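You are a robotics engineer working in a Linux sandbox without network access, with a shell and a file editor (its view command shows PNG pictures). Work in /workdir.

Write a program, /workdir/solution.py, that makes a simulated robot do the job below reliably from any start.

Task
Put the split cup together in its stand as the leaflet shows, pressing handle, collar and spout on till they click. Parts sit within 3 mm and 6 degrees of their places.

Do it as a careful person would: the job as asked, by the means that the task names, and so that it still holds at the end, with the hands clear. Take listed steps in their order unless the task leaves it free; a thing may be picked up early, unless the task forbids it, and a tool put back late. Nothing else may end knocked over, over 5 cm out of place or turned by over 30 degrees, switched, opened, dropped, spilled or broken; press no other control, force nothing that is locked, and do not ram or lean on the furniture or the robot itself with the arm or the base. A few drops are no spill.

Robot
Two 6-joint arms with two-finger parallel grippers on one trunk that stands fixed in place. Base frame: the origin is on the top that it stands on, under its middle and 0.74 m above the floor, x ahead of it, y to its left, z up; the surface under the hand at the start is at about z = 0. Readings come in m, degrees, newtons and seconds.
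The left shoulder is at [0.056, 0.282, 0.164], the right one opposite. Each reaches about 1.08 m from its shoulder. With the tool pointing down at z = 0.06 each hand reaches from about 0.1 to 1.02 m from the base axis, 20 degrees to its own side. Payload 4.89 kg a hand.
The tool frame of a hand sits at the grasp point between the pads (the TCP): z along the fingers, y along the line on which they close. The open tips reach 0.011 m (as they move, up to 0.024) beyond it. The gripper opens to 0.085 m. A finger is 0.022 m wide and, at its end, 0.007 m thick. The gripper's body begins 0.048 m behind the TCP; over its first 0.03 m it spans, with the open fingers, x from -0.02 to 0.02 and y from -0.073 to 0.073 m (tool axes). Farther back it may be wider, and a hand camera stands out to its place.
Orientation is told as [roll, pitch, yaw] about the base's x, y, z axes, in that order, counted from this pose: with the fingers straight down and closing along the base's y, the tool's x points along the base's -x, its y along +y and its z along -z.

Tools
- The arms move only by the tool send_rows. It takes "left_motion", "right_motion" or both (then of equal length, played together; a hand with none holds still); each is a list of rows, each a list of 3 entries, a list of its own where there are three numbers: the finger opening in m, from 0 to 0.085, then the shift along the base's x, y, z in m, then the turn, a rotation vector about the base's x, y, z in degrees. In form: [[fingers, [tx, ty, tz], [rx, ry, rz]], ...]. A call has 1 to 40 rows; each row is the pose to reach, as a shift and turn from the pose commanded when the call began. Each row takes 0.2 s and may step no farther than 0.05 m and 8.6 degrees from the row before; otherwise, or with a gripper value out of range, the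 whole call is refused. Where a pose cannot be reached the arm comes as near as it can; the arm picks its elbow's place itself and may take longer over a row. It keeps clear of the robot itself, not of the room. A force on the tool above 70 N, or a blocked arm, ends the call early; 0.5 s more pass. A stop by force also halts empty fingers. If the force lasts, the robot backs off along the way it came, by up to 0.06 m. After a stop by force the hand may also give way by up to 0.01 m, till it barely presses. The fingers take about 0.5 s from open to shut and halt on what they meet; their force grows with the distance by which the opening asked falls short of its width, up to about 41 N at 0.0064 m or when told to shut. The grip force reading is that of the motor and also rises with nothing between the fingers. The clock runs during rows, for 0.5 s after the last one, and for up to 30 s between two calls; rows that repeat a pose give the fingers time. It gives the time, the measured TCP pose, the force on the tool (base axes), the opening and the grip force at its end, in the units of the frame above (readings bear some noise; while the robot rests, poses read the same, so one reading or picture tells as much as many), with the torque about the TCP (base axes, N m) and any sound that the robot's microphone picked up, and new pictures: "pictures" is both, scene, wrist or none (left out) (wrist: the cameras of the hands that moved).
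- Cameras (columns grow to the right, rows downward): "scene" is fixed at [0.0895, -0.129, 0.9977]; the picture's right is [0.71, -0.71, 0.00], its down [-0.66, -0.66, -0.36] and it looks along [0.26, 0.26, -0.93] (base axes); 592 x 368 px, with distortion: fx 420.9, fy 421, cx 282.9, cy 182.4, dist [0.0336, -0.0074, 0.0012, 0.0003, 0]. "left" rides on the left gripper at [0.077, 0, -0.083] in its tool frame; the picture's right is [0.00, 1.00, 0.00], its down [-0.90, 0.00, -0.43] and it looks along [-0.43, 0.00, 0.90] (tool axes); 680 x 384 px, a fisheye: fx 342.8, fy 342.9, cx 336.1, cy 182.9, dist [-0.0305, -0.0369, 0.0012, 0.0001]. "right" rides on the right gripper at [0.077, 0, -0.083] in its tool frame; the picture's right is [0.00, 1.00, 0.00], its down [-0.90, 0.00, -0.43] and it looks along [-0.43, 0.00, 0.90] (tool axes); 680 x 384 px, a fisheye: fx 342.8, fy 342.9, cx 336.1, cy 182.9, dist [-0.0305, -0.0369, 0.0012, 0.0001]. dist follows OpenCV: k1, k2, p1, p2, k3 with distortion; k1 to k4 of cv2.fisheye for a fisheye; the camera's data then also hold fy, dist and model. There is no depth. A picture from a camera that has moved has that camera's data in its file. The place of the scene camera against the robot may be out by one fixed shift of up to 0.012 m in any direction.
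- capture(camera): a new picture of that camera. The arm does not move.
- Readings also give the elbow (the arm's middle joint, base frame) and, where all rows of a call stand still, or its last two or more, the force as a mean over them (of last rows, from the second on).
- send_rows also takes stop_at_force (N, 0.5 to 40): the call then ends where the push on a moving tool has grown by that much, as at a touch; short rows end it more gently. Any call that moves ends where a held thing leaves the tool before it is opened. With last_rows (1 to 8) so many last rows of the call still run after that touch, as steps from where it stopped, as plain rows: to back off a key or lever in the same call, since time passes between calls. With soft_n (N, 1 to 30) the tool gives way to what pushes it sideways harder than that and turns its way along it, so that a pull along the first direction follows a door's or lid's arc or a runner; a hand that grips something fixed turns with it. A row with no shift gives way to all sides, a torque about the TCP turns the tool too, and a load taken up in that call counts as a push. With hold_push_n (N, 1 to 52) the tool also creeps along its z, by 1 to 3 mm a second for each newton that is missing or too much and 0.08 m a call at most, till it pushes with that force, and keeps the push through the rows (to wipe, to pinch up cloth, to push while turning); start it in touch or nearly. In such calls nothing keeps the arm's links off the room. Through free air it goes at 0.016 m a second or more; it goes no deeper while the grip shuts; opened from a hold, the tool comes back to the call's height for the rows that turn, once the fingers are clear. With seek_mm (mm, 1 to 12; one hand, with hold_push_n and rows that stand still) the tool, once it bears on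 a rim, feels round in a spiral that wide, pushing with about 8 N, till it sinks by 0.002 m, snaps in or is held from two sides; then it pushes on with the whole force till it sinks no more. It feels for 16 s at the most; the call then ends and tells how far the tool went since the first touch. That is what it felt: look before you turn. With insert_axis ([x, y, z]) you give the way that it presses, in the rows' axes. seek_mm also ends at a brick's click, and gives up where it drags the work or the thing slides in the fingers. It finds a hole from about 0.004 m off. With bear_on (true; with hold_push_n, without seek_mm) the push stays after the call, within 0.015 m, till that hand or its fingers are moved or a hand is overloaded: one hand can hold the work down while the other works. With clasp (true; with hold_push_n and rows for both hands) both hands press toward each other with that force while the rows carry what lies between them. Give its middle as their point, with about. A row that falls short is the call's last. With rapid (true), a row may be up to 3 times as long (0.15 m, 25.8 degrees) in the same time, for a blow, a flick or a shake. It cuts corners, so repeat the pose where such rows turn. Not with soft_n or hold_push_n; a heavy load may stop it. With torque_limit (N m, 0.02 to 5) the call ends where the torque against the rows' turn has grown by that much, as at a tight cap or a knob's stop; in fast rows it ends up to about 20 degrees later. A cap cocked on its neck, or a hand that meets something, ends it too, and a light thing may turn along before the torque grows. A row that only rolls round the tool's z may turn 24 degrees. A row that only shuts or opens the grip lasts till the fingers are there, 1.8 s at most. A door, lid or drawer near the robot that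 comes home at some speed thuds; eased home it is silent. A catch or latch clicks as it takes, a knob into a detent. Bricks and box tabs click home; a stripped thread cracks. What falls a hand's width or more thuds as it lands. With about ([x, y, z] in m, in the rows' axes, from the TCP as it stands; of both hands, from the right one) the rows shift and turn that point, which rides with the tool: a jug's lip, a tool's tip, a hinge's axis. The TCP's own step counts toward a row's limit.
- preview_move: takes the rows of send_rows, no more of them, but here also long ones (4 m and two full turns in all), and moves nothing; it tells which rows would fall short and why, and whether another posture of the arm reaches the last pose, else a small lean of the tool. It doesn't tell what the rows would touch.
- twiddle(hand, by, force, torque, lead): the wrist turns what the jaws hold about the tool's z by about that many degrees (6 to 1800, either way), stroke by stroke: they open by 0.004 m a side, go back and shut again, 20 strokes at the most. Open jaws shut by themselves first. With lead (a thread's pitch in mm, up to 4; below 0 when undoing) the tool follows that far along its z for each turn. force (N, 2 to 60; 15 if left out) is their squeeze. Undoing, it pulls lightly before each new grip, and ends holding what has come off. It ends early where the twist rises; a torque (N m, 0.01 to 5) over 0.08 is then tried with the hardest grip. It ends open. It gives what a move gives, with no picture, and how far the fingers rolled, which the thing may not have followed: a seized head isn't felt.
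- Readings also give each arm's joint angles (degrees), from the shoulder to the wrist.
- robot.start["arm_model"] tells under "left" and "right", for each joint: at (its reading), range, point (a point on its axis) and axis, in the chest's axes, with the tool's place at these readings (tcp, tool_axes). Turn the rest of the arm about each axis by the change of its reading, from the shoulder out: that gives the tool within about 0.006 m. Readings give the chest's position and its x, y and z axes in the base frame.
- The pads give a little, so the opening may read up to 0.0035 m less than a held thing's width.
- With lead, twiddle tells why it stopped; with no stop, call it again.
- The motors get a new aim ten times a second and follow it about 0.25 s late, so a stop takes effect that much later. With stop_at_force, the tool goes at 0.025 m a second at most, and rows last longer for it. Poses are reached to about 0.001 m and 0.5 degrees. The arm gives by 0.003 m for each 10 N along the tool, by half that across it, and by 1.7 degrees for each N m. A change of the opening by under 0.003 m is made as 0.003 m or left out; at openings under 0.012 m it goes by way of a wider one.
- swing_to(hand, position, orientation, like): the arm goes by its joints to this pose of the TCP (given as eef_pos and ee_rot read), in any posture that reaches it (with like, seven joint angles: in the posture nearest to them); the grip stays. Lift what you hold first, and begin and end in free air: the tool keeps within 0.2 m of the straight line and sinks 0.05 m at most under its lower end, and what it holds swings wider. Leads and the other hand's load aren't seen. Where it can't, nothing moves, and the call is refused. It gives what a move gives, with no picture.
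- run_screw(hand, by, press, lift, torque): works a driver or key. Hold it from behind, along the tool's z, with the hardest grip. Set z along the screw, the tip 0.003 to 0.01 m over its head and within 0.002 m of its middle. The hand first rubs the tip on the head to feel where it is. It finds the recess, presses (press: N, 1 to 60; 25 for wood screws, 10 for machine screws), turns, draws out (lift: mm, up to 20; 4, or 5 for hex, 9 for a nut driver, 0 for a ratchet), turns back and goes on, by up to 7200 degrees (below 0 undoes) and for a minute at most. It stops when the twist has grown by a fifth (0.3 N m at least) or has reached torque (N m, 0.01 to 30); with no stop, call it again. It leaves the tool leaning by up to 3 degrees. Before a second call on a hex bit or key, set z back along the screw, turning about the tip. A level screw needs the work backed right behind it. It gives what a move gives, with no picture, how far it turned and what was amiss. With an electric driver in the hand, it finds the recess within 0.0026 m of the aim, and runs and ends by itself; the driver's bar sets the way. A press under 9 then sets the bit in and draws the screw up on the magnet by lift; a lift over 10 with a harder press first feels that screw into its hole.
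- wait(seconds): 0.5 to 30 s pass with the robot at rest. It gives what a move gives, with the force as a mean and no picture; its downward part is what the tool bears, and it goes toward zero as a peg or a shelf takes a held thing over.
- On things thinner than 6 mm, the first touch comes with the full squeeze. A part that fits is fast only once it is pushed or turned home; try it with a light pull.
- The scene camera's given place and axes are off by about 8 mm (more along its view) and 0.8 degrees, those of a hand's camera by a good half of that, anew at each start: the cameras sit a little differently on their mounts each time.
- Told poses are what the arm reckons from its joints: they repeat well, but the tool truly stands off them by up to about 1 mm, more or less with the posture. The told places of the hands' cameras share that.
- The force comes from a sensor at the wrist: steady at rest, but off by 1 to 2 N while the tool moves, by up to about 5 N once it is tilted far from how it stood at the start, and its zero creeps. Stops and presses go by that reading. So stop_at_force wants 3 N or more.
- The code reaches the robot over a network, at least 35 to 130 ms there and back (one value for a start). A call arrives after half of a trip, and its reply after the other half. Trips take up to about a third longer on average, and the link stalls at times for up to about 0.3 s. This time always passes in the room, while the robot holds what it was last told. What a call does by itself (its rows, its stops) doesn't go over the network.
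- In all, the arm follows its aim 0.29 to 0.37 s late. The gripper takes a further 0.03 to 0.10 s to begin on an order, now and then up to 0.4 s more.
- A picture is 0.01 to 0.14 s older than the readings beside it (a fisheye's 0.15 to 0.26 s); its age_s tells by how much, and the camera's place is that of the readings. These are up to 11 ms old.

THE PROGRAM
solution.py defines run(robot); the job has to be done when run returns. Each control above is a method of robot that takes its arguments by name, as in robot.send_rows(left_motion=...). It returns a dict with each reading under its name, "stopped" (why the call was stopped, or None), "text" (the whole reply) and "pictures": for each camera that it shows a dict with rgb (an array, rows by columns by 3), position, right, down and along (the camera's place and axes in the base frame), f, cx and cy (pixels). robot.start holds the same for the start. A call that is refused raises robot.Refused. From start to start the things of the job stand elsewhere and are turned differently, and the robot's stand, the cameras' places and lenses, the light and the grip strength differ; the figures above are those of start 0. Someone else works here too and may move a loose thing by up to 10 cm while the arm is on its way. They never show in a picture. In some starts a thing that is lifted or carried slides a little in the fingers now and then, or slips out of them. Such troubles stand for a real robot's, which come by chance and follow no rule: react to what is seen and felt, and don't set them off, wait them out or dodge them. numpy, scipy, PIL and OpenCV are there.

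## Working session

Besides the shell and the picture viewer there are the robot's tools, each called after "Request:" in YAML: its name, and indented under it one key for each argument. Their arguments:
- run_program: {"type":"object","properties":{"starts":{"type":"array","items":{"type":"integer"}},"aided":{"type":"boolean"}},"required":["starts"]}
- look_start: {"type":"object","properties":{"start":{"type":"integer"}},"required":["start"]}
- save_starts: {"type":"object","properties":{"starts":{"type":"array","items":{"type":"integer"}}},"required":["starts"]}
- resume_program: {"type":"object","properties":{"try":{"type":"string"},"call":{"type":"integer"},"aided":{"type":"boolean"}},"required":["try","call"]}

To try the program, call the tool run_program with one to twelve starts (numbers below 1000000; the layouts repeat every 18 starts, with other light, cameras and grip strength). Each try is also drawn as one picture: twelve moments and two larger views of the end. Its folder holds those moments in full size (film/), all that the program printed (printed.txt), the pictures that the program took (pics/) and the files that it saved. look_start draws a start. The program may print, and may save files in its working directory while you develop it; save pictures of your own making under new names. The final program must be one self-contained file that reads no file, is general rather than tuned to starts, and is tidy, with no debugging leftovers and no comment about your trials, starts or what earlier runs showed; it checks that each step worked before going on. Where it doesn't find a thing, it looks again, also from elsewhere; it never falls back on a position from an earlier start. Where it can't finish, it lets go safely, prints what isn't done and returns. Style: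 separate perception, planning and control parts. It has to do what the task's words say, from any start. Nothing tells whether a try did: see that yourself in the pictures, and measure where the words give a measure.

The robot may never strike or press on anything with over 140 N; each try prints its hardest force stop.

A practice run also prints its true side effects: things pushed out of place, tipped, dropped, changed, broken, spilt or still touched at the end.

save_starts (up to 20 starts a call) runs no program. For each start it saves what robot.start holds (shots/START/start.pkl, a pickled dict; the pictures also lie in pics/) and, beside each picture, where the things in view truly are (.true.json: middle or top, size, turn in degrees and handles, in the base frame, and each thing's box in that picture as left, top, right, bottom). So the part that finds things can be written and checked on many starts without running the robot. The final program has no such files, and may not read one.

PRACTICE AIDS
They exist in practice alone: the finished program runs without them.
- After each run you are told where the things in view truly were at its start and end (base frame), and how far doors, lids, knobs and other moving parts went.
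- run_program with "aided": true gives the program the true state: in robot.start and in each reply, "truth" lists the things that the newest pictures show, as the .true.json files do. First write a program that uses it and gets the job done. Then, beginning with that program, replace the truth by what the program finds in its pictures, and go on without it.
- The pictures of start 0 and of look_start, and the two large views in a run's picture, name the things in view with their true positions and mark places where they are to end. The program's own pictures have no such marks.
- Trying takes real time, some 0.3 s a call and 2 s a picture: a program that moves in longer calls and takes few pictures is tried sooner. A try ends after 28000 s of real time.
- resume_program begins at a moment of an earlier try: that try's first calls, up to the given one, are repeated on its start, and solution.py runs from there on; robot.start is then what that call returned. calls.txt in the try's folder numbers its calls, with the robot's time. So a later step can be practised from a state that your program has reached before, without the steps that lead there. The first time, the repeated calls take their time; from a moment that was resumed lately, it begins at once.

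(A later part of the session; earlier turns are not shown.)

```bash
cd /workdir; cat src/80_job.py; cat src/70_control.py
```

```text
# ======================================================================================
# The job
# ======================================================================================

class Job:
    def __init__(self, robot):
        self.driver, self.scene = Driver(robot), Scene()
        self.cameras = {hand: Camera(robot.start["pictures"][hand], hand, self.driver.tool(hand)) for hand in HANDS}
        self.planner = Planner(self.driver, self.scene, self.cameras)
        self.cup = None

    # ---- looking and getting about ----

    def look(self, *hands, balance=False):
        pictures = self.driver.pictures(hands)
        tools, gaps = ({hand: read(hand) for hand in HANDS} for read in (self.driver.tool, self.driver.gap))
        for hand, rgb in zip(hands, pictures) if balance else ():
            self.cameras[hand].balance(rgb)
        return [View(self.cameras[hand], rgb, tools, gaps) for hand, rgb in zip(hands, pictures)]

    def travel(self, hand, joints):
        """Takes the arm to a posture; the other arm makes way if it has to."""
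        if np.abs(joints - self.driver.joints(hand)).max() < 0.3:
            return
        route = self.planner.route(hand, joints)
        if route is None and not (self.scene.held and self.scene.held.hand != hand):
            away = self.planner.route(OTHER[hand], self.planner.parking(OTHER[hand]))
            if away:
                self.driver.move(OTHER[hand], away)
                route = self.planner.route(hand, joints)
        if route is None:
            raise Mishap(f"no clear way for the {hand} arm")
        self.driver.move(hand, route)

    def travel_to(self, hand, tool):
        joints = self.driver.arms[hand].solve(tool)
        if joints is None:
            raise Mishap(f"out of the {hand} arm's reach")
        self.travel(hand, joints)

    def open_wide(self, hand):
        if self.driver.opening[hand] < WIDE:
            self.driver.fingers(hand, WIDE)

    def look_from(self, hand, target, azimuth, slant, distance, **options):
        """A list with the picture from there, or an empty one if the hand can't get there."""
        joints = self.planner.lookout(hand, target, azimuth, slant, distance)
        if joints is None:
            return []
        self.travel(hand, joints)
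        self.open_wide(hand)
        return self.look(hand, **options)

    def watch(self, hand, tools, shape, pose):
        """Brings the hand's camera to where it sees a part that the other hand works on."""
        for joints in self.planner.watching(hand, tools, self.driver.gap(OTHER[hand]), shape, pose)[:12]:
            if np.abs(joints - self.driver.joints(hand)).max() < 0.3:
                return
            route = self.planner.route(hand, joints)
            if route:
                self.driver.move(hand, route)
                return self.open_wide(hand)

    def survey(self):
        """Finds the stand, calibrates both cameras on it, and finds the parts."""
        views, stand = [], None
        for side, hand in ((1, "left"), (-1, "right")):
            views += self.look_from(hand, np.array([0.31, side * 0.22, 0]), 0, 0, 0.42, balance=True)
        found = [search("stand", [view], [], self.scene.inside) for view in views]
        stand = max(filter(None, found), key=lambda body: body.support, default=None)
        if stand is None:
            raise Mishap("the stand is not to be seen")
        self.scene.anchor(stand)
        for side, hand in ((1, "left"), (-1, "right")):
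            for azimuth, slant, distance in ((-90, 20, 0.3), (-160, -5, 0.3), (-45, 42, 0.27)):
                views += self.look_from(hand, stand.middle + side * 0.04 * Y, side * azimuth, slant, distance)
            self.travel(hand, self.planner.parking(hand))
        self.scene.anchor(stand if calibrate(views, stand, self.scene.inside) else stand)
        self.scene.find_missing(views)

    def look_around(self, spot):
        """Pairs of pictures from different sides: first of the spot, then of the whole board and round it."""
        stand = self.scene.stand.pose
        places = [spot, *carry(stand, [(x, y, 0) for y in (0, -0.15, 0.1) for x in (-0.22, 0.22, 0, -0.38, 0.38)])]
        for k, place in enumerate(places):
            hand = min(HANDS, key=lambda hand: np.linalg.norm(self.driver.arms[hand].points[0] - place))
            ahead = heading(place - self.driver.arms[hand].points[0])
            views = []
            for slant, distance, swings in ((0, 0.38, (0, 90, -90, 180)), (35, 0.3, (60, -60, 120, -120, 0, 180))):
                for swing in np.roll(swings, -k):
                    seen = self.look_from(hand, place * [1, 1, 0], ahead + swing, slant, distance)
                    views += seen
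                    if seen:
                        break
            yield views

    def locate(self, kind):
        """A loose part of this kind; looks for it if none is known."""
        searches = self.look_around(self.scene.last_seen)
        while True:
            part = next((part for part in self.scene.loose if part.kind == kind), None)
            if part is not None:
                return part
            views = next(searches, None)
            if views is None:
                raise Stuck(f"no {kind} is to be seen")
            self.scene.find_missing(views)

    # ---- one part ----

    def seats(self, step):
        frame = self.scene.stand if step.kind == "cup" else self.cup
        return [frame.pose @ seat for seat in step.seats]

    def nearest_seat(self, step, pose):
        """The seat that the part reaches with the least turn; a round part keeps its yaw."""
        seat = min(self.seats(step), key=lambda seat: apart(seat, pose)[1])
        return seat @ turn(Z, heading((inverse(seat) @ pose)[:3, 0])) if len(step.seats) > 2 else seat

    def pick(self, part, hand, grasp):
        driver, scene = self.driver, self.scene
        driver.opening[hand] = grasp.opening
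        self.travel_to(hand, backed_off(part.pose @ grasp.pose))
        if not scene.track(part, *self.look(hand)):
            raise Mishap(f"the {part.kind} is no longer where it was")
        tool = part.pose @ grasp.pose
        driver.move(hand, [backed_off(tool, 40 * MM), backed_off(tool, 28 * MM)], 10 * MM)
        if driver.feel(hand, (tool - driver.tool(hand))[:3, 3], 8):
            raise Mishap(f"the fingers met something on the way to the {part.kind}")
        driver.fingers(hand, 0)
        scene.take(part, hand, grasp)
        if driver.feel(hand, LIFT * Z, 35):
            raise Mishap(f"the {part.kind} is stuck")

    def set_down(self, target):
        driver, scene, hand = self.driver, self.scene, self.scene.held.hand
        self.travel_to(hand, raised(target, 25 * MM) @ inverse(scene.held.pose))
        if not scene.gauge_held(self.look(hand)):
            raise Mishap(f"the {scene.held.kind} is not in the hand")
        driver.move(hand, [raised(target, 8 * MM) @ inverse(scene.held.pose)], 10 * MM)
        driver.feel(hand, -12 * MM * Z, 4, 1.5 * MM)

    def let_go(self, grasp):
        """Opens the fingers and draws back. Returns the part as it was left."""
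        driver, held = self.driver, self.scene.held
        part = Body(held.kind, driver.tool(held.hand) @ held.pose)
        driver.fingers(held.hand, grasp.opening)
        self.scene.held = None
        driver.move(held.hand, [backed_off(driver.tool(held.hand))], 10 * MM)
        return part

    def insert(self, step, target):
        driver, scene, held = self.driver, self.scene, self.scene.held
        hand, mate = held.hand, scene.stand if step.kind == "cup" else self.cup
        hover = step.entry + 6 * MM

        def tool_at(height):
            return target @ shift(z=height) @ inverse(held.pose)

        target = target @ shift(z=-step.let_go)
        self.travel_to(hand, tool_at(hover + 6 * MM))
        self.watch(OTHER[hand], [tool_at(hover), tool_at(step.let_go), backed_off(tool_at(hover))], held.shape,
                   target @ shift(z=hover))
        driver.move(hand, [tool_at(hover)], 10 * MM)
        for _ in range(5):
            if not scene.gauge_held(self.look(*HANDS), mate):
                raise Mishap(f"the {held.kind} is not in the hand")
            target = self.nearest_seat(step, driver.tool(hand) @ held.pose)
            error = pose_twist(inverse(target) @ driver.tool(hand) @ held.pose)
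            if np.linalg.norm(error[3:5]) < 0.35 * MM and np.linalg.norm(error[:3]) < 0.5 * DEG:
                break
            driver.move(hand, [tool_at(hover + 4 * MM), tool_at(hover)], 4 * MM)
        down = -target[:3, 2]
        first = min(12 * MM, error[5] - step.let_go)
        if not driver.feel(hand, first * down, 6, 1.5 * MM):
            driver.feel(hand, (error[5] - first - step.let_go + 1.5 * MM) * down, 6, 3 * MM)
        height = (inverse(target) @ driver.tool(hand) @ held.pose)[2, 3]
        if height > max(step.let_go + 3 * MM, 0.8 * step.entry * step.clicks):
            raise Mishap(f"the {held.kind} met something {height / MM:.0f} mm over its seat")
        return target

    def press(self, part, hand):
        driver, bodies = self.driver, self.scene.bodies(part)
        seat = part.pose
        presses = sorted(PRESSES[part.kind], key=lambda press: apart(driver.tool(hand), seat @ press.pose)[1])
        press = next((p for p in presses if self.planner.can_grasp(hand, p, seat, bodies)), None)
        if press is None:
            raise Mishap(f"the {part.kind} can't be reached for pressing")
        tool = seat @ press.pose
        driver.opening[hand] = press.opening
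        self.travel_to(hand, backed_off(tool, 30 * MM))
        driver.move(hand, [backed_off(tool, 20 * MM)], 10 * MM)
        driver.feel(hand, 22 * MM * tool[:3, 2], 5, 2 * MM)
        clicked = driver.clicked()
        for force in (20, 35, 50):
            clicked = clicked or driver.push(hand, force, -Z)
        driver.follow(hand, [backed_off(driver.tool(hand))], 10 * MM)
        return clicked

    def fit_part(self, step):
        scene = self.scene
        while True:
            part = self.locate(step.kind)
            targets = [seat @ shift(z=step.let_go) for seat in self.seats(step)]
            transfer = self.planner.transfer(part, targets, step.entry - step.let_go + 15 * MM, set())
            if transfer is None:
                raise Mishap(f"no way to bring the {step.kind} to its place")
            self.pick(part, transfer.hand, transfer.grasp)
            if transfer.final:
                break
            self.set_down(transfer.target)
            scene.loose.append(self.let_go(transfer.grasp))
        seat = self.insert(step, transfer.target)
        part = self.let_go(transfer.grasp)
        part.pose = seat
        scene.fitted.append(part)
        if step.kind == "cup":
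            self.cup = part
        if step.clicks:
            print("click" if self.press(part, transfer.hand) else "no click")
        seen = scene.gauge_placed(part, self.look(*HANDS))
        print(step.kind, seen, pose_twist(inverse(seat) @ part.pose) / np.repeat([DEG, MM], 3))

    def work(self):
        self.survey()
        for step in LEAFLET:
            for _ in range(3):
                try:
                    self.fit_part(step)
                    break
                except Mishap:
                    if self.scene.held:
                        raise
        for hand in HANDS:
            self.travel(hand, self.planner.parking(hand))


def run(robot):
    try:
        Job(robot).work()
    except (Mishap, Stuck) as mishap:
        print("Not done:", mishap)


# ======================================================================================
# Control: turning poses into rows, and reading the robot
# ======================================================================================

class Mishap(Exception):
    """A step went wrong in a way that a new look and a new plan may mend."""


class Stuck(Exception):
    """The job can't be carried further."""


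class Driver:
    """Sends the moves. Rows are reckoned from the measured pose, so errors don't add up."""
    STEP, TURN = 35 * MM, 6.5

    def __init__(self, robot):
        self.robot, self.reading = robot, robot.start
        self.opening = {hand: min(self.gap(hand), WIDE) for hand in HANDS}
        chest = pose_of(robot.start["chest position"], np.transpose(robot.start["chest axes"]))
        self.arms = {hand: Arm(robot.start["arm_model"][hand], chest) for hand in HANDS}

    def tool(self, hand):
        axes = Rotation.from_euler("xyz", self.reading[hand + "_ee_rot"], degrees=True).as_matrix()
        return pose_of(self.reading[hand + "_eef_pos"], axes * [-1, 1, -1])

    def joints(self, hand):
        return np.array(self.reading[hand + "_joint angles"])[self.arms[hand].real]

    def gap(self, hand):
        return self.reading[hand + "_finger_gap"]

    def send(self, hand, poses, **options):
        """One call with a row for each pose. Returns why it was stopped, or None."""
        start = self.tool(hand)
        rows = [[self.opening[hand], (pose[:3, 3] - start[:3, 3]).tolist(),
                 Rotation.from_matrix(pose[:3, :3] @ start[:3, :3].T).as_rotvec(degrees=True).tolist()] for pose in poses]
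        self.reading = self.robot.send_rows(**{hand + "_motion": rows}, **options)
        return self.reading["stopped"]

    def rows_along(self, hand, path, step):
        """Poses for the rows of a move along the path, which starts and ends gently."""
        path = [self.tool(hand), *path]
        lengths = np.cumsum([0] + [max(np.divide(apart(a, b), (step, self.TURN))) + 1e-6 for a, b in zip(path, path[1:])])
        count = int(lengths[-1]) + 3
        speeds = np.minimum(np.minimum(np.arange(1, count + 1), np.arange(count, 0, -1)), 2.5)
        speeds = np.r_[speeds[:count // 2], np.full(max(0, int(np.ceil(lengths[-1] - speeds.sum() / 2.5))), 2.5),
                       speeds[count // 2:]]
        marks = np.interp(np.cumsum(speeds) * lengths[-1] / speeds.sum(), lengths, np.arange(len(path)))
        return [between(path[int(m)], path[min(int(m) + 1, len(path) - 1)], m % 1) for m in marks]

    def follow(self, hand, path, step=STEP, **options):
        """Moves along the path in as few calls as the limits allow. Returns why it was stopped, or None."""
        rows = self.rows_along(hand, path, step)
        while rows:
            start = self.tool(hand)
            count = len(list(itertools.takewhile(lambda pose: apart(start, pose)[1] < 120, rows[:38])))
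            stopped = self.send(hand, rows[:count] + 2 * [rows[count - 1]], **options)
            if stopped:
                return stopped
            distance, angle = apart(self.tool(hand), rows[count - 1])
            if distance > 10 * MM or angle > 4:
                return "the arm fell short"
            rows = rows[count:]
        return None

    def move(self, hand, path, step=STEP):
        stopped = self.follow(hand, path, step)
        if stopped:
            raise Mishap(stopped)

    def feel(self, hand, way, force, step=5 * MM):
        """Shifts the tool slowly by this vector. Returns whether it met something first."""
        stopped = self.follow(hand, [moved(self.tool(hand), way)], step, stop_at_force=force)
        if stopped and not any(word in stopped for word in ("force", "touch", "blocked")):
            raise Mishap(stopped)
        return bool(stopped)

    def fingers(self, hand, opening):
        self.opening[hand] = float(opening)
        self.send(hand, 3 * [self.tool(hand)])

    def push(self, hand, force, direction, rows=15):
        """Presses in that direction with the force. Returns whether something clicked."""
        self.send(hand, rows * [self.tool(hand)], hold_push_n=force)
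        return self.clicked()

    def clicked(self):
        return "click" in self.reading["text"].lower()

    def pictures(self, hands):
        """Lets the arms come to rest, then takes these hands' pictures."""
        self.reading = self.robot.wait(seconds=0.5)
        return [np.asarray(self.robot.capture(camera=hand)["pictures"][hand]["rgb"]) for hand in hands]
```

```bash
cd /workdir; cat src/00_head.py src/10_shapes.py
```

```text
import functools
import itertools
from collections import Counter, defaultdict
from dataclasses import dataclass, replace

import cv2
import numpy as np
from scipy.linalg import block_diag
from scipy.spatial import ConvexHull
from scipy.spatial.distance import cdist
from scipy.spatial.transform import Rotation

MM = 1e-3
DEG = np.pi / 180
X, Y, Z = np.eye(3)


# ======================================================================================
# Geometry: poses are 4 x 4 matrices, lengths are in m and angles in degrees
# ======================================================================================

def unit(v):
    v = np.asarray(v, float)
    return v / np.maximum(np.linalg.norm(v, axis=-1, keepdims=True), 1e-12)


def pose_of(position=(0, 0, 0), axes=None):
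    pose = np.eye(4)
    pose[:3, 3] = position
    if axes is not None:
        pose[:3, :3] = axes
    return pose


def shift(x=0.0, y=0.0, z=0.0):
    return pose_of((x, y, z))


def turn(axis, angle):
    return pose_of(axes=Rotation.from_rotvec(unit(axis) * angle * DEG).as_matrix())


def inverse(pose):
    return pose_of(-pose[:3, :3].T @ pose[:3, 3], pose[:3, :3].T)


def carry(pose, points):
    return np.asarray(points, float) @ pose[:3, :3].T + pose[:3, 3]


def moved(pose, by):
    """The pose shifted in base axes."""
    return pose_of(by) @ pose


def twist_pose(twist):
    return pose_of(twist[3:], Rotation.from_rotvec(twist[:3]).as_matrix())


def pose_twist(pose):
    return np.r_[Rotation.from_matrix(pose[:3, :3]).as_rotvec(), pose[:3, 3]]


def apart(a, b):
    """Distance and angle between two poses."""
    twist = pose_twist(inverse(a) @ b)
    return np.linalg.norm(twist[3:]), np.linalg.norm(twist[:3]) / DEG


def angle_between(a, b):
    return np.arccos(np.clip(unit(a) @ unit(b), -1, 1)) / DEG


def heading(v):
    return np.arctan2(v[1], v[0]) / DEG


def wrap(angle):
    return (angle + 180) % 360 - 180


def between(a, b, part):
    """The pose that lies this part of the way from a to b."""
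    spin = Rotation.from_matrix(b[:3, :3] @ a[:3, :3].T).as_rotvec()
    return pose_of(a[:3, 3] + part * (b[:3, 3] - a[:3, 3]),
                   Rotation.from_rotvec(spin * part).as_matrix() @ a[:3, :3])


def box(x0, x1, y0, y1, z0, z1):
    """Corners of a box given in mm."""
    return np.array(list(itertools.product((x0, x1), (y0, y1), (z0, z1)))) * MM


def rounded_box(x0, x1, y0, y1, z0, z1, radius):
    core = box(x0 + radius, x1 - radius, y0 + radius, y1 - radius, z0 + radius, z1 - radius)
    sides = np.sign(core - core.mean(0))
    arc = [np.roll([np.cos(a), np.sin(a), 0], k) for k in range(3) for a in np.arange(3) * np.pi / 6]
    return (core[:, None] + sides[:, None] * np.array(arc) * radius * MM).reshape(-1, 3)


def drum(radius, z0, z1, sides=48):
    """Corners of an upright cylinder given in mm."""
    a = np.arange(sides) * 2 * np.pi / sides
    radius = radius * 2 / (1 + np.cos(np.pi / sides))
    return np.array([[radius * np.cos(t), radius * np.sin(t), z] for z in (z0, z1) for t in a]) * MM


class Hull:
    """A convex solid, with points sampled along its edges."""

    def __init__(self, corners, spacing=2.5 * MM):
        self.corners = corners
        planes = ConvexHull(corners).equations
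        on = np.abs(corners @ planes[:, :3].T + planes[:, 3]) < 1e-7
        on, first = np.unique(on, axis=1, return_index=True)
        self.normals, self.offsets = planes[first, :3], planes[first, 3]
        i, j = np.nonzero(np.triu(on.astype(int) @ on.T >= 2, 1))
        spans = corners[j] - corners[i]
        counts = (np.linalg.norm(spans, axis=1) / spacing + 0.27).astype(int)
        edge = np.repeat(np.arange(len(i)), counts)
        rank = np.arange(len(edge)) - (np.cumsum(counts) - counts)[edge]
        self.points = corners[i][edge] + spans[edge] * ((rank + 1) / (counts[edge] + 1))[:, None]
        self.tangents = unit(spans)[edge]
        self.faces = self.normals[np.argsort(~(on[i] & on[j]), axis=1)[:, :2]][edge]
        self.sharp = np.sum(self.faces[:, 0] * self.faces[:, 1], 1) < 0.8

    def span(self, eye, rays):
        """Where rays enter and leave the solid, and through which faces."""
        slope = rays @ self.normals.T
        slope[np.abs(slope) < 1e-9] = 1e-9
        t = -(self.normals @ eye + self.offsets) / slope
        enter, leave = np.where(slope < 0, t, -np.inf), np.where(slope > 0, t, np.inf)
        return enter.max(1), leave.min(1), self.normals[enter.argmax(1)], self.normals[leave.argmin(1)]

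    def distance(self, points):
        """About how far points lie outside; below zero inside."""
        nearest, first = points, None
        for _ in range(3):
            beyond = nearest @ self.normals.T + self.offsets
            face, most = beyond.argmax(1), beyond.max(1)
            nearest = nearest - np.maximum(most, 0)[:, None] * self.normals[face]
            first = most if first is None else first
        return np.where(first > 0, np.linalg.norm(points - nearest, axis=1), first)


class Solid:
    """A convex solid of one colour, less a convex hollow. Only traced solids are fitted to pictures."""

    def __init__(self, corners, colour, hollow=None, traced=True):
        self.hull, self.colour, self.traced = Hull(corners), colour, traced
        self.hollow = None if hollow is None else Hull(hollow)
        self.middle = corners.mean(0)
        self.reach = np.linalg.norm(corners - self.middle, axis=1).max()
        self.low, self.high = corners.min(0), corners.max(0)
        if hollow is not None:
            outer, inner = (np.column_stack([h.normals, h.offsets]) for h in (self.hull, self.hollow))
            self.walls = inner[np.abs(inner[:, None] - outer).max(2).min(1) > 1e-6]

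    def distance(self, points):
        distance = self.hull.distance(points)
        if self.hollow is None:
            return distance
        return np.maximum(distance, -(points @ self.walls[:, :3].T + self.walls[:, 3]).max(1))

    def cast(self, eye, rays):
        """Depth and surface normal where rays first meet the solid."""
        enter, leave, face, _ = self.hull.span(eye, rays)
        if self.hollow is not None:
            opens, closes, _, wall = self.hollow.span(eye, rays)
            inside = (opens < enter + 1e-6) & (closes > enter)
            enter = np.where(inside, closes, enter)
            face[inside] = -wall[inside]
        return np.where((enter < leave - 1e-6) & (enter > 0), enter, np.inf), face


class Shape:
    """A rigid part made of solids; the first gives it its colour."""

    def __init__(self, *solids):
        self.solids = solids
        self.corners = np.vstack([s.hull.corners for s in solids])
        self.low, self.high = self.corners.min(0), self.corners.max(0)
        self.middle, self.colour = (self.low + self.high) / 2, solids[0].colour
        self.radius = np.linalg.norm(self.corners - self.middle, axis=1).max()
        self.balls = np.array([s.middle for s in solids]), np.array([s.reach for s in solids])
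        hulls = [h for s in solids if s.traced for h in (s.hull, s.hollow) if h is not None]
        self.points, self.tangents, self.faces, self.sharp = (
            np.concatenate([getattr(h, key) for h in hulls]) if hulls else None
            for key in ("points", "tangents", "faces", "sharp"))

    def skin(self):
        """Points spread over the edges, at most one in each 3 mm cell."""
        points = np.vstack([self.corners, *[h.points for s in self.solids for h in (s.hull, s.hollow) if h is not None]])
        return points[np.unique(np.round(points / (3 * MM)), axis=0, return_index=True)[1]]

    def flesh(self):
        """Points spread through the traced solids, more of them in the larger ones."""
        random, points = np.random.default_rng(0), []
        for solid in (s for s in self.solids if s.traced):
            inner = random.uniform(solid.low, solid.high, (2000, 3))
            points.append(inner[solid.distance(inner) < -0.9 * MM][:int(solid.reach / (0.5 * MM))])
        return random.permutation(np.vstack(points))

    def edges_from(self, eye):
        """Indices of the edge points that can show as a crease or an outline from there."""
        facing = np.einsum("nfk,nk->nf", self.faces, self.points - eye) < 0
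        return np.flatnonzero(self.sharp | (facing[:, 0] != facing[:, 1]))

    def solids_along(self, eye, rays):
        """The solids that some rays may meet, each with the indices of those rays."""
        offsets = self.balls[0] - eye
        near = (np.sum(offsets ** 2, 1) - self.balls[1] ** 2)[:, None] < (offsets @ rays.T) ** 2
        return [(self.solids[k], np.flatnonzero(near[k])) for k in np.flatnonzero(near.any(1))]

    def clearance(self, points, radii, horizon):
        """The least distance from balls at these points, if it is under the horizon."""
        near = np.maximum(self.low - points, points - self.high).max(1) < radii + horizon
        points, radii, least = points[near], radii[near], horizon
        for solid in self.solids if len(points) else ():
            near = np.maximum(solid.low - points, points - solid.high).max(1) < radii + least
            if near.any():
                least = min(least, (solid.distance(points[near]) - radii[near]).min())
        return least


# ======================================================================================
# The kit and the gripper. Each part's frame has z up as it is when assembled; the x of
# stand and cup points to the handle. Numbers are in mm.
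# ======================================================================================

def spun(corners, angle):
    return carry(turn(Z, angle), corners)


def trough(back, tip, floor):
    """The spout's tapered, rising channel, by its half widths and its floor's height at the back."""
    return np.array([[x, side * half, z + rise] for x, half, rise in ((14.7, back, 0), (-33.1, tip, 4.05))
                     for side in (-1, 1) for z in (floor, 65.6)]) * MM


def ribs():
    return [Solid(spun(box(inner, np.sqrt(41.5 ** 2 - y ** 2), y - 1, y + 1, 3, 77), angle), "white", traced=False)
            for groove, inner in ((0, 33.5), (13, 30.5), (-13, 30.5), (26, 22), (-26, 22))
            for y in (groove - 3.1, groove + 3.1) for angle in (0, 180)]


def divider(length, colour):
    return Shape(Solid(box(-length / 2, length / 2, -1.5, 1.5, 0, 75), colour))


SHAPES = {
    "stand": Shape(
        Solid(rounded_box(-80, 80, -65, 65, -14, 0, 4), "grey"),
        *[Solid(spun(box(44, 52, -13, 13, 0, 20), a), "grey", traced=False) for a in (45, 135, 225, 315)],
        *[Solid(box(48, 66, y - 2.5, y + 2.5, 0, 14), "teal") for y in (-6, 6)]),
    "cup": Shape(
        Solid(drum(43.2, 0, 80), "white", drum(40, 3, 80)),
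        Solid(box(48, 64, -10, 10, 32, 60), "white", box(50.3, 61.9, -8, 8, 35, 60)),
        Solid(box(-64, -48, -8, 8, 32, 60), "white", box(-61.9, -50.3, -6, 6, 35, 60)),
        *[Solid(spun(box(42, 48, -4, 4, 32, 60), a), "white", traced=False) for a in (0, 180)],
        Solid(box(43, 63, -3, 3, 0.5, 32), "teal"),
        *ribs()),
    "long divider": divider(78, "pink"),
    "medium divider": divider(73, "lime"),
    "short divider": divider(56, "orange"),
    "handle": Shape(
        Solid(rounded_box(-11, 52, -9, 9, 24, 34, 2.2), "teal"),
        Solid(rounded_box(37.2, 51.7, -8.6, 8.6, -21.7, 26, 3.5), "teal"),
        Solid(box(-4.6, 4.6, -6.4, 6.4, 0.3, 24), "teal")),
    "collar": Shape(
        Solid(drum(47.8, 8, 16), "teal", drum(34.7, 8, 16)),
        Solid(drum(47.8, 0, 8), "teal", drum(43.8, 0, 8))),
    "spout": Shape(
        Solid(trough(18.9, 9, 52.5), "teal", trough(15.9, 6, 55.5)),
        Solid(box(-7, 7, -7.85, 7.85, 24, 54), "teal"),
        Solid(box(-4.6, 4.6, -4.6, 4.6, 0, 24), "teal")),
    "lid": Shape(
        Solid(drum(39.1, 7, 10), "white"),
        Solid(drum(34, 0, 7), "white", traced=False),
        Solid(drum(8.8, 10, 24.4, 20), "grey"),
        Solid(drum(11.7, 24.4, 31.5, 24), "grey")),
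}

BOARD_THICKNESS, STAND_HEIGHT = 9 * MM, 14 * MM
RACKS = ((200, -59), (200, 31), (200, 121), (330, -14), (330, 76))

# The board with its holders, in the frame of the stand that is fixed on it.
SHAPES["board"] = Shape(
    Solid(box(-440, 440, -140, 200, -23, -14), "wood", traced=False),
    *[Solid(box(x - 16, x + 16, y - 7, y + 7, -14, 6), "wood", box(x - 16, x + 16, y - 2.2, y + 2.2, -14, 6), False)
      for x, y in RACKS],
    Solid(box(-309, -291, 96, 114, -14, 42), "wood", box(-305.5, -294.5, 99.5, 110.5, 18, 42), False),
    Solid(box(-330, -310, -61, -39, -14, 42), "wood", traced=False),
    Solid(drum(38, -14, -6, 24) + [0, 140 * MM, 0], "wood", drum(35, -14, -6, 24) + [0, 140 * MM, 0], False))

# What bounds the working space round the board: the table, the leaflet and two walls.
SHAPES["room"] = Shape(*[Solid(corners, "room", traced=False) for corners in (
    box(-900, 900, -600, 600, -60, -23),
    np.array([[x, y, z] for x in (-240, 240) for y, z in ((205, -23), (400, 250), (430, 250), (430, -23))]) * MM,
    box(-900, 900, 425, 500, -23, 1200),
    box(630, 700, -400, 500, -23, 1200))])


def resting(kind, down, period=360, level=BOARD_THICKNESS):
    """The part's pose at rest with this direction of its own downward, and the turn after which it looks the same."""
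    pose = pose_of(axes=Rotation.align_vectors([-Z], [unit(down)])[0].as_matrix())
    return shift(z=level - carry(pose, SHAPES[kind].corners)[:, 2].min()) @ pose, period


RESTS = {
    "stand": [resting("stand", -Z)],
    "cup": [resting("cup", -Z)],
    **{kind: [resting(kind, -Z, 180), resting(kind, Y, 180)]
       for kind in ("long divider", "medium divider", "short divider")},
    "handle": [resting("handle", Y), resting("handle", -Y)],
    "collar": [resting("collar", -Z, 1)],
    "spout": [resting("spout", -Z, level=41 * MM)],
    "lid": [resting("lid", -Z, 1)],
}


def fingertip(gap):
    """How far the tips reach beyond the TCP at this opening."""
    return np.sqrt(0.0575 ** 2 - (gap / 2 - 0.0057) ** 2) - 0.033


@functools.lru_cache(maxsize=None)
def gripper_at(millimetres):
    h, tip = millimetres / 2, fingertip(millimetres * MM) / MM
    swing = np.arctan2(37, 44) - np.arcsin((h - 5.7) / 57.5) - 0.12
    crank_y, crank_z = 30.6 + 31.7 * np.cos(swing), -83.5 + 31.7 * np.sin(swing)
    links = (
        [(11, h, tip), (11, h + 7.5, tip), (11, h + 7.5, tip - 38), (11, h, tip - 38)],
        [(7.5, h + 7, tip - 5), (7.5, h + 13, tip - 6), (13.5, h + 31, tip - 45), (13.5, h + 28, tip - 55),
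         (13.5, h + 2, tip - 49), (13.5, h + 2, tip - 39)],
        [(19.5, h + 2, tip - 43), (19.5, h + 8, tip - 38.5), (19.5, h + 13, tip - 45), (19.5, 19, -82), (19.5, 7, -80)],
        [(14, h + 19, tip - 52), (14, h + 31, tip - 46), (14, crank_y + 7, crank_z + 2), (14, crank_y + 3, crank_z - 7),
         (14, 30, -90), (14, crank_y - 6, crank_z)])
    pieces = [np.array(link) * MM * [1, side, 1] for link in links for side in (-1, 1)]
    pieces = [np.vstack([piece, piece * [-1, 1, 1]]) for piece in pieces]
    pieces += [box(-15, 15, -25, 25, -105, -48), box(-15, 15, -43, 43, -105, -70), drum(38, -160, -103, 12),
               box(-57, -30, -18, 18, -121, -82), box(62, 99, -14, 14, -116, -81), box(36, 66, -6, 6, -127, -103)]
    return Shape(*[Solid(corners, "black", traced=False) for corners in pieces])


def gripper_shape(gap):
    """The gripper with its camera, in its tool frame."""
    return gripper_at(int(np.clip(round(gap / MM), 0, 85)))
```

```bash
cd /workdir; cat src/20_vision.py src/30_search.py
```

```text
# ======================================================================================
# Perception, part 1: pictures, and fitting the parts' edges to them
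# ======================================================================================

WOOD = np.exp([0.15, 0.0, -0.28])
NEUTRAL = ("white", "grey")


def ramp(value, low, high):
    return np.clip((value - low) / (high - low), 0, 1)


def likeness(rgb, colour):
    """How well white-balanced pixels match a colour of the kit, from 0 to 1."""
    r, g, b = np.moveaxis(np.log(np.maximum(rgb, 0) + 6), -1, 0)
    red, blue = r - g, b - g
    if colour == "teal":
        return ramp(-red, 0.10, 0.28) * ramp(blue, -0.40, -0.22) * ramp(-blue, -0.36, -0.24)
    if colour == "pink":
        return ramp(red, 0.25, 0.45) * ramp(blue + 0.35 * red, -0.05, 0.12)
    if colour == "lime":
        return ramp(-blue - 2.2 * np.abs(red), 0.2, 0.45)
    if colour == "orange":
        return ramp(red, 0.48, 0.62) * ramp(-blue, 0.2, 0.4)
    if colour not in NEUTRAL:
        return np.ones_like(red)
    neutral = ramp(blue - red, -0.36, -0.20) * ramp(red, -0.30, -0.16) * ramp(-red, -0.35, -0.2)
    if colour == "white":
        return neutral * ramp(g, np.log(45), np.log(75))
    return neutral * ramp(-g, -np.log(210), -np.log(170))


class Unknown:
    """A pose under estimation, with a prior; it is fixed while it has no spread."""

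    def __init__(self, pose=None):
        self.pose = np.eye(4) if pose is None else pose.copy()
        self.prior = self.stiffness = None
        self.doubt = np.zeros(6)

    def expect(self, spread, frame=None):
        """Takes the present pose as the prior. The spread is in degrees and mm, about the frame or its own axes."""
        self.prior, self.stiffness = self.pose.copy(), None
        if spread is not None:
            local = np.eye(4) if frame is None else inverse(frame) @ self.pose
            axes = local[:3, :3]
            adjoint = np.block([[axes, np.zeros((3, 3))], [np.cross(local[:3, 3], axes.T).T, axes]])
            scaled = adjoint / (np.asarray(spread, float) * np.repeat([DEG, MM], 3))[:, None]
            self.stiffness = scaled.T @ scaled
        return self


class Body(Unknown):
    """A shape in the base frame or, while a hand holds it, in that hand's tool frame."""

    def __init__(self, kind, pose, hand=None, shape=None):
        super().__init__(pose)
        self.kind, self.hand, self.shape = kind, hand, shape or SHAPES[kind]
        self.support = self.evidence = 0.0
        self.views = []

    @property
    def middle(self):
        return carry(self.pose, self.shape.middle)

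    def seen_in(self, view):
        return self.pose if self.hand is None else view.tools[self.hand] @ self.pose

    def expect_resting(self, tilt, yaw, across, height):
        return self.expect((tilt, tilt, yaw, across, across, height), pose_of(self.middle))


class Camera(Unknown):
    """A hand's camera: its pose in the tool frame, its lens and its colour cast."""

    def __init__(self, picture, hand, tool):
        u, _, vt = np.linalg.svd(np.column_stack([picture[k] for k in ("right", "down", "along")]))
        super().__init__(inverse(tool) @ pose_of(picture["position"], u @ vt))
        self.hand, self.gain = hand, np.ones(3)
        self.focal = np.array([picture["f"], picture["fy"]])
        self.centre = np.array([picture["cx"], picture["cy"]])
        self.dist = np.asarray(picture["dist"], float)
        self.size = np.array(np.shape(picture["rgb"])[1::-1])

    def balance(self, rgb):
        """Sets the colour gains from a picture that mostly shows the wooden board."""
        logs = np.log(rgb[rgb.min(2) > 50] + 6.0)
        self.gain = WOOD / np.exp(np.median(logs - logs[:, 1:2], axis=0))

    def bend(self, theta):
        return theta * np.polyval(np.r_[self.dist[::-1], 1], theta ** 2)

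    def pixels(self, points):
        off = np.maximum(np.hypot(points[..., 0], points[..., 1]), 1e-9)
        bent = self.bend(np.minimum(np.arctan2(off, points[..., 2]), 1.25))
        return self.centre + self.focal * points[..., :2] * (bent / off)[..., None]

    def rays(self, pixels):
        flat = (np.asarray(pixels, float) - self.centre) / self.focal
        bent = np.maximum(np.linalg.norm(flat, axis=-1), 1e-9)
        table = np.linspace(0, 1.25, 400)
        theta = np.interp(bent, self.bend(table), table)
        return np.concatenate([flat * (np.sin(theta) / bent)[..., None], np.cos(theta)[..., None]], -1)


def cast(eye, rays, placed):
    """Depth, normal, colour and index of what the rays meet first among pairs of shape and pose."""
    depth, normal = np.full(len(rays), 9.0), np.zeros((len(rays), 3))
    colour, owner = np.full(len(rays), "", "U6"), np.full(len(rays), -1)
    for index, (shape, pose) in enumerate(placed):
        local_eye, local_rays = carry(inverse(pose), eye), rays @ pose[:3, :3]
        for solid, near in shape.solids_along(local_eye, local_rays):
            d, n = solid.cast(local_eye, local_rays[near])
            first = d < depth[near]
            hit = near[first]
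            depth[hit], normal[hit], colour[hit], owner[hit] = d[first], n[first] @ pose[:3, :3].T, solid.colour, index
    return depth, normal, colour, owner


class View:
    """A hand camera's picture, with where both grippers were. The sway is the error in that arm's told pose."""

    def __init__(self, camera, rgb, tools, gaps):
        self.camera, self.tools, self.sway = camera, tools, Unknown()
        self.rgb = (rgb * camera.gain).astype(np.float32)
        bright = (cv2.blur(self.rgb.max(2), (5, 5)) > 6).astype(np.uint8)
        self.lit = cv2.erode(bright, np.ones((7, 7), np.uint8), borderValue=0)
        self.grippers = [Body("gripper", np.eye(4), hand, gripper_shape(gaps[hand])) for hand in tools]

    @property
    def pose(self):
        return self.tools[self.camera.hand] @ self.camera.pose @ self.sway.pose

    @property
    def eye(self):
        return self.pose[:3, 3]

    def pixels(self, points):
        return self.camera.pixels(carry(inverse(self.pose), points))

    def rays(self, pixels):
        return self.camera.rays(pixels) @ self.pose[:3, :3].T

    def on_level(self, rays, height):
        return self.eye + rays * ((height - self.eye[2]) / np.minimum(rays[..., 2], -1e-3))[..., None]

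    def cast(self, rays, bodies):
        return cast(self.eye, rays, [(body.shape, body.seen_in(self)) for body in bodies])


def sample(image, pixels, smooth=cv2.INTER_LINEAR):
    """The image's values at an array of pixels with two leading axes."""
    pixels = pixels.astype(np.float32)
    return cv2.remap(image, pixels[..., 0], pixels[..., 1], smooth)


@dataclass
class Edges:
    """Edge points of a body that show in a view, and where the picture has them."""
    view: View
    body: Body
    index: np.ndarray
    pixels: np.ndarray
    across: np.ndarray
    colours: np.ndarray
    brighter: np.ndarray
    found: np.ndarray = None
    weight: np.ndarray = None

    def local(self):
        return carry(inverse(self.view.pose) @ self.body.seen_in(self.view), self.body.shape.points[self.index])

    def misfit(self):
        return np.sum((self.view.camera.pixels(self.local()) - self.found) * self.across, 1)

    def confirmed(self):
        return (self.weight > 0.12) & (np.abs(self.misfit()) < 1.1)


def visible_edges(view, body, bodies):
    """Keeps the edge points that nothing hides and whose two sides differ in colour, slope or depth."""
    pose, eye = body.seen_in(view), view.eye
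    index = body.shape.edges_from(carry(inverse(pose), eye))
    points, tangents = carry(pose, body.shape.points[index]), body.shape.tangents[index] @ pose[:3, :3].T
    pixels = view.pixels(points)
    sideways = np.cross(tangents, unit(points - eye))
    keep = (sample(view.lit, pixels[None], cv2.INTER_NEAREST)[0] > 0) & (np.linalg.norm(sideways, axis=1) > 0.15)
    index, points, tangents, pixels, sideways = (a[keep] for a in (index, points, tangents, pixels, unit(sideways)))
    if not len(index):
        return None
    distance = np.linalg.norm(points - eye, axis=1)
    step = sideways * (distance * 0.8 / view.camera.focal[0])[:, None]
    scene = [body] + [b for b in bodies if b is not body]
    depth, normal, colour, owner = (a.reshape(3, len(points), *a.shape[1:]) for a in
                                    view.cast(unit(np.vstack([points - step, points + step, points]) - eye), scene))
    unhidden = depth[2] > distance - 1.2 * MM
    depth, normal, colour, owner = depth[:2], normal[:2], colour[:2], owner[:2]
    hands = view.cast(unit(np.vstack([points - 3 * step, points + 3 * step]) - eye), view.grippers)[0].reshape(2, -1)
    level = np.abs(depth - distance) < 10 * MM
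    differs = (colour[0] != colour[1]) | (np.sum(normal[0] * normal[1], 1) < 0.75) | ~level.all(0)
    keep = (unhidden & differs & ((owner == 0) & level).any(0) & (depth > distance - 10 * MM).all(0)
            & (hands > distance + 10 * MM).all(0))
    if not keep.any():
        return None
    along = unit(view.pixels(points + tangents * 0.1 * MM) - pixels)
    across = along[:, ::-1] * [1, -1]
    across *= np.sign(np.sum(across * (view.pixels(points + step) - pixels), 1))[:, None]
    brighter = np.where(colour[0] == colour[1], normal[1, :, 2] - normal[0, :, 2], 0)
    return Edges(view, body, index[keep], pixels[keep], across[keep], colour[:, keep], brighter[keep])


def search_edges(edges, reach):
    """Looks across each edge point for the step in the picture that suits the colours on its two sides."""
    steps = np.arange(-reach - 3, reach + 3.1, 0.5)
    line = edges.pixels[:, None] + steps[:, None] * edges.across[:, None]
    along = (edges.across[:, ::-1] * [1, -1])[:, None]
    profile = np.mean([sample(edges.view.rgb, line + k * along, cv2.INTER_CUBIC) for k in (-1, 0, 1)], 0)
    change = profile[:, 8:-4] - profile[:, 4:-8]
    sides, steps = np.stack([profile[:, 2:-10], profile[:, 10:-2]]), steps[6:-6]
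    size = np.linalg.norm(change, axis=2)
    contrast = size / (np.linalg.norm(sides.mean(0), axis=2) + 40)
    suits = np.ones_like(size)
    for colour in set(edges.colours.ravel()) - {"", "wood"}:
        match = likeness(sides, colour)
        has = (edges.colours == colour)[..., None]
        suits *= np.where(has, 0.1 + 0.9 * match, 1).prod(0)
        suits *= np.where(has[::-1] & ~has, 1 - (0.4 if colour in NEUTRAL else 0.8) * match, 1).prod(0)
    suits *= np.where(change.sum(2) * edges.brighter[:, None] < -0.5 * size, 0.3, 1)
    peak = np.zeros_like(size, bool)
    peak[:, 1:-1] = (size[:, 1:-1] >= size[:, :-2]) & (size[:, 1:-1] > size[:, 2:])
    quality = peak * suits * contrast / (contrast + 0.12) * ramp(contrast, 0.02, 0.06)
    best = np.clip((quality * np.exp(-0.5 * (steps / reach) ** 2)).argmax(1), 1, len(steps) - 2)
    row = np.arange(len(best))
    low, top, high = size[row, best - 1], size[row, best], size[row, best + 1]
    offset = steps[best] + 0.25 * np.clip((high - low) / np.maximum(2 * top - low - high, 1e-6), -1, 1)
    edges.found = edges.pixels + offset[:, None] * edges.across
    edges.weight = quality[row, best]
    return edges


def adjust(traces, unknowns, tolerance):
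    """One robust Gauss-Newton step on all unknown poses."""
    place = {id(u): slice(6 * k, 6 * k + 6) for k, u in enumerate(unknowns)}
    normal = block_diag(*[u.stiffness for u in unknowns])
    pull = -normal @ np.concatenate([pose_twist(inverse(u.prior) @ u.pose) for u in unknowns])
    for edges in traces:
        view, body, local = edges.view, edges.body, edges.local()
        misfits = np.sum((view.camera.pixels(local + 1e-6 * np.eye(4, 3)[:, None]) - edges.found) * edges.across, 2)
        misfit, slope = misfits[3], (misfits[:3] - misfits[3]).T / 1e-6
        body_slope = slope @ (inverse(view.pose) @ body.seen_in(view))[:3, :3]
        by_camera = -np.hstack([np.cross(local, slope), slope])
        by_body = np.hstack([np.cross(body.shape.points[edges.index], body_slope), body_slope])
        jacobian = np.zeros((len(local), len(pull)))
        for unknown, block in ((body, by_body), (view.camera, by_camera), (view.sway, by_camera)):
            if id(unknown) in place:
                jacobian[:, place[id(unknown)]] = block
        weight = edges.weight / (1 + (misfit / tolerance) ** 2) ** 2 / max(tolerance, 1.0) ** 2
        normal += jacobian.T @ (jacobian * weight[:, None])
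        pull -= jacobian.T @ (weight * misfit)
    covariance = np.linalg.inv(normal)
    step = covariance @ pull
    for unknown in unknowns:
        unknown.pose = unknown.pose @ twist_pose(step[place[id(unknown)]])
        unknown.doubt = np.sqrt(np.diag(covariance))[place[id(unknown)]]


SWAY = (0.06, 0.06, 0.06, 0.4, 0.4, 0.4)
COARSE, FINE, SETTLED = (14, 10, 7, 5, 3, 2, 2), (7, 5, 3, 2, 2), (3, 2, 2)


def fit(views, bodies, others=(), reaches=FINE, loose=()):
    """Fits the bodies, and the loose cameras or sways, to the pictures. The other bodies only hide things.

    Each body is left with its evidence (edge points confirmed) and support (their share of those expected).
    """
    unknowns = [u for u in (*bodies, *loose) if u.stiffness is not None]
    traces = []
    for reach in reaches:
        traces = [visible_edges(view, body, [*bodies, *others]) for view in views for body in bodies]
        traces = [search_edges(edges, reach) for edges in traces if edges is not None]
        for tolerance in (reach, reach / 2, reach / 2.5) if unknowns else ():
            adjust(traces, unknowns, tolerance)
    for body in bodies:
        confirmed = [edges.confirmed() for edges in traces if edges.body is body]
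        body.evidence = sum(c.sum() for c in confirmed)
        body.support = body.evidence / max(sum(len(c) for c in confirmed), 1)
    return traces


# ======================================================================================
# Perception, part 2: finding a part anywhere in the pictures
# ======================================================================================

def hue_of(colour):
    return "neutral" if colour in NEUTRAL else colour


def covered(view, solids_and_poses):
    """A mask of the pixels that these solids cover, hollows included."""
    mask = np.zeros(view.lit.shape, np.uint8)
    for solid, pose in solids_and_poses:
        local = carry(inverse(view.pose) @ pose, np.vstack([solid.hull.corners, solid.hull.points]))
        local = local[local[:, 2] > 10 * MM]
        if len(local) > 2:
            cv2.fillConvexPoly(mask, cv2.convexHull(np.round(view.camera.pixels(local)).astype(np.int32)), 1)
    return cv2.dilate(mask, np.ones((3, 3), np.uint8)) > 0


def unexplained(view, colour, known, inside):
    """Where the picture has this colour within the working area, less the grippers and the known things."""
    solids = [(solid, body.seen_in(view)) for body in (*known, *view.grippers) for solid in body.shape.solids
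              if hue_of(solid.colour) in (hue_of(colour), "black")]
    height, width = view.lit.shape
    coarse = np.stack(np.meshgrid(np.arange(2, width, 4), np.arange(2, height, 4)), -1)
    rays = view.rays(coarse)
    area = inside(view.on_level(rays, 0.01)) | inside(view.on_level(rays, 0.1))
    area = cv2.resize(area.astype(np.uint8), (width, height), interpolation=cv2.INTER_NEAREST)
    match = likeness(cv2.GaussianBlur(view.rgb, (0, 0), 0.8), colour)
    return (match * area * view.lit * ~covered(view, solids)).astype(np.float32)


def seeds(view, match, shape, most=5):
    """Rays to the densest patches of a colour map, at the size that the shape would have."""
    size = view.camera.focal[0] * shape.radius / view.eye[2]
    dense = cv2.GaussianBlur(cv2.medianBlur(match, 3), (0, 0), 0.5 * size)
    rays = []
    while len(rays) < most and dense.max() > 0.04:
        spot = cv2.minMaxLoc(dense)[3]
        rays.append(view.rays(spot))
        cv2.circle(dense, spot, int(1.5 * size), 0, -1)
    return rays


class Window:
    """A small pinhole picture of a colour map round a ray, in which a shape's outline is slid about."""
    CELLS = 22

    def __init__(self, view, match, ray, shape, rest):
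        self.view, self.shape, self.rest = view, shape, rest
        self.height = carry(rest, shape.middle)[2]
        self.spot = view.on_level(ray, self.height)
        cell = 1.2 * shape.radius / np.linalg.norm(self.spot - view.eye) / self.CELLS
        right = unit(np.cross(ray, view.pose[:3, 1]))
        u, v = np.meshgrid(*2 * [np.arange(-2 * self.CELLS, 2 * self.CELLS + 1) * cell])
        self.rays = unit(ray + u[..., None] * right + v[..., None] * np.cross(ray, right))
        self.match = sample(match, view.pixels(view.eye + self.rays))

    def pose(self, yaw, spot):
        pose = turn(Z, yaw) @ self.rest
        return moved(pose, spot - carry(pose, self.shape.middle))

    def slide(self, yaw):
        """The best score of the outline at this yaw, and the ray on which it is reached."""
        rays = self.rays[self.CELLS:-self.CELLS, self.CELLS:-self.CELLS]
        colour = cast(self.view.eye, rays.reshape(-1, 3), [(self.shape, self.pose(yaw, self.spot))])[2]
        inner = (colour == self.shape.colour).reshape(rays.shape[:2]).astype(np.float32)
        rim = cv2.dilate(inner, np.ones((7, 7), np.uint8)) - inner
        scores = cv2.matchTemplate(self.match, (inner - rim) / max(inner.sum(), 1), cv2.TM_CCORR)
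        _, score, _, (column, row) = cv2.minMaxLoc(scores)
        return score * inner.sum() ** 0.15 / self.CELLS ** 0.3, rays[row, column]


def guesses(view, kind, known, inside):
    """Scored rough poses of a part, from how well its outline covers the picture's patches of its colour."""
    shape = SHAPES[kind]
    match = unexplained(view, shape.colour, known, inside)
    found = []
    for ray in seeds(view, match, shape):
        for rest, period in RESTS[kind]:
            yaws = np.arange(0, period, 15)
            window = Window(view, match, ray, shape, rest)
            score, nearer = max((window.slide(yaw) for yaw in yaws[::2]), key=lambda s: s[0])
            if score < 0.2:
                continue
            window = Window(view, match, nearer, shape, rest)
            slid = [window.slide(yaw) for yaw in yaws]
            for k, (score, best) in enumerate(slid):
                if score >= max(0.3, slid[k - 1][0], slid[(k + 1) % len(slid)][0]):
                    found.append((score, window.pose(yaws[k], view.on_level(best, window.height))))
    return found


def agreement(views, body, others):
    """For each colour of the body that is in sight, how well the pictures have it there."""
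    matches = defaultdict(list)
    for view in views:
        points = carry(body.seen_in(view), body.shape.flesh)
        pixels = view.pixels(points)[None]
        _, _, colour, owner = view.cast(unit(points - view.eye), [body, *others, *view.grippers])
        seen = (owner == 0) & (sample(view.lit, pixels, cv2.INTER_NEAREST)[0] > 0)
        for name in set(colour[seen]):
            matches[name].extend(likeness(sample(view.rgb, pixels)[0, seen & (colour == name)], name))
    return {name: np.mean(values) for name, values in matches.items() if len(values) >= 8}


def shows(view, body, others):
    return agreement([view], body, others).get(body.shape.colour, 0) > 0.6


def same_place(a, b, shape):
    return np.linalg.norm(carry(a, shape.corners) - carry(b, shape.corners), axis=1).max() < 0.3 * shape.radius


def search(kind, views, known, inside, tries=6):
    """The part of this kind that the pictures bear out best, or None. The first picture that shows one decides."""
    shape = SHAPES[kind]
    for view in views:
        tried, fitted = [], []
        for _, pose in sorted(guesses(view, kind, known, inside), key=lambda guess: -guess[0]):
            if len(tried) < tries and not any(same_place(pose, other, shape) for other in tried):
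                tried.append(pose)
                body = Body(kind, pose).expect_resting(6, 10, 10, 4)
                fit([view], [body], known, COARSE)
                if body.support > 0.35 and len(views) > 1:
                    fit(views, [body], known, FINE)
                if body.support > 0.45 and body.evidence > 30 and inside(body.middle):
                    fitted.append(body)
        if fitted:
            return max(fitted, key=lambda body: body.support * body.evidence ** 0.25
                       * (1 + min(agreement(views, body, known).values(), default=0)))
    return None


def calibrate(views, stand, inside):
    """Fits the stand and the cameras' mounts to pictures from several sides. Returns the views that took part."""
    cameras = list({id(view.camera): view.camera for view in views}.values())
    traces = []
    for view in views:
        alone = search("stand", [view], [], inside, tries=3)
        if alone is not None and np.all(np.array(apart(alone.pose, stand.pose)) < (0.04, 10)):
            traces += [replace(edges, body=stand) for edges in fit([view], [alone], reaches=(2,))]
    stand.pose = pose_of([*stand.pose[:2, 3], BOARD_THICKNESS + STAND_HEIGHT]) @ turn(Z, heading(stand.pose[:3, 0]))
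    stand.expect_resting(0.1, 5, 20, 0.5)
    for camera in cameras:
        camera.expect((0.4, 0.4, 0.4, 3, 3, 3))
    for tolerance in (40, 20, 10, 5, 3):
        adjust(traces, [stand, *cameras], tolerance)
    used = [edges.view for edges in traces]
    fit(used, [stand], reaches=SETTLED, loose=cameras + [view.sway.expect(SWAY) for view in used])
    return used
```

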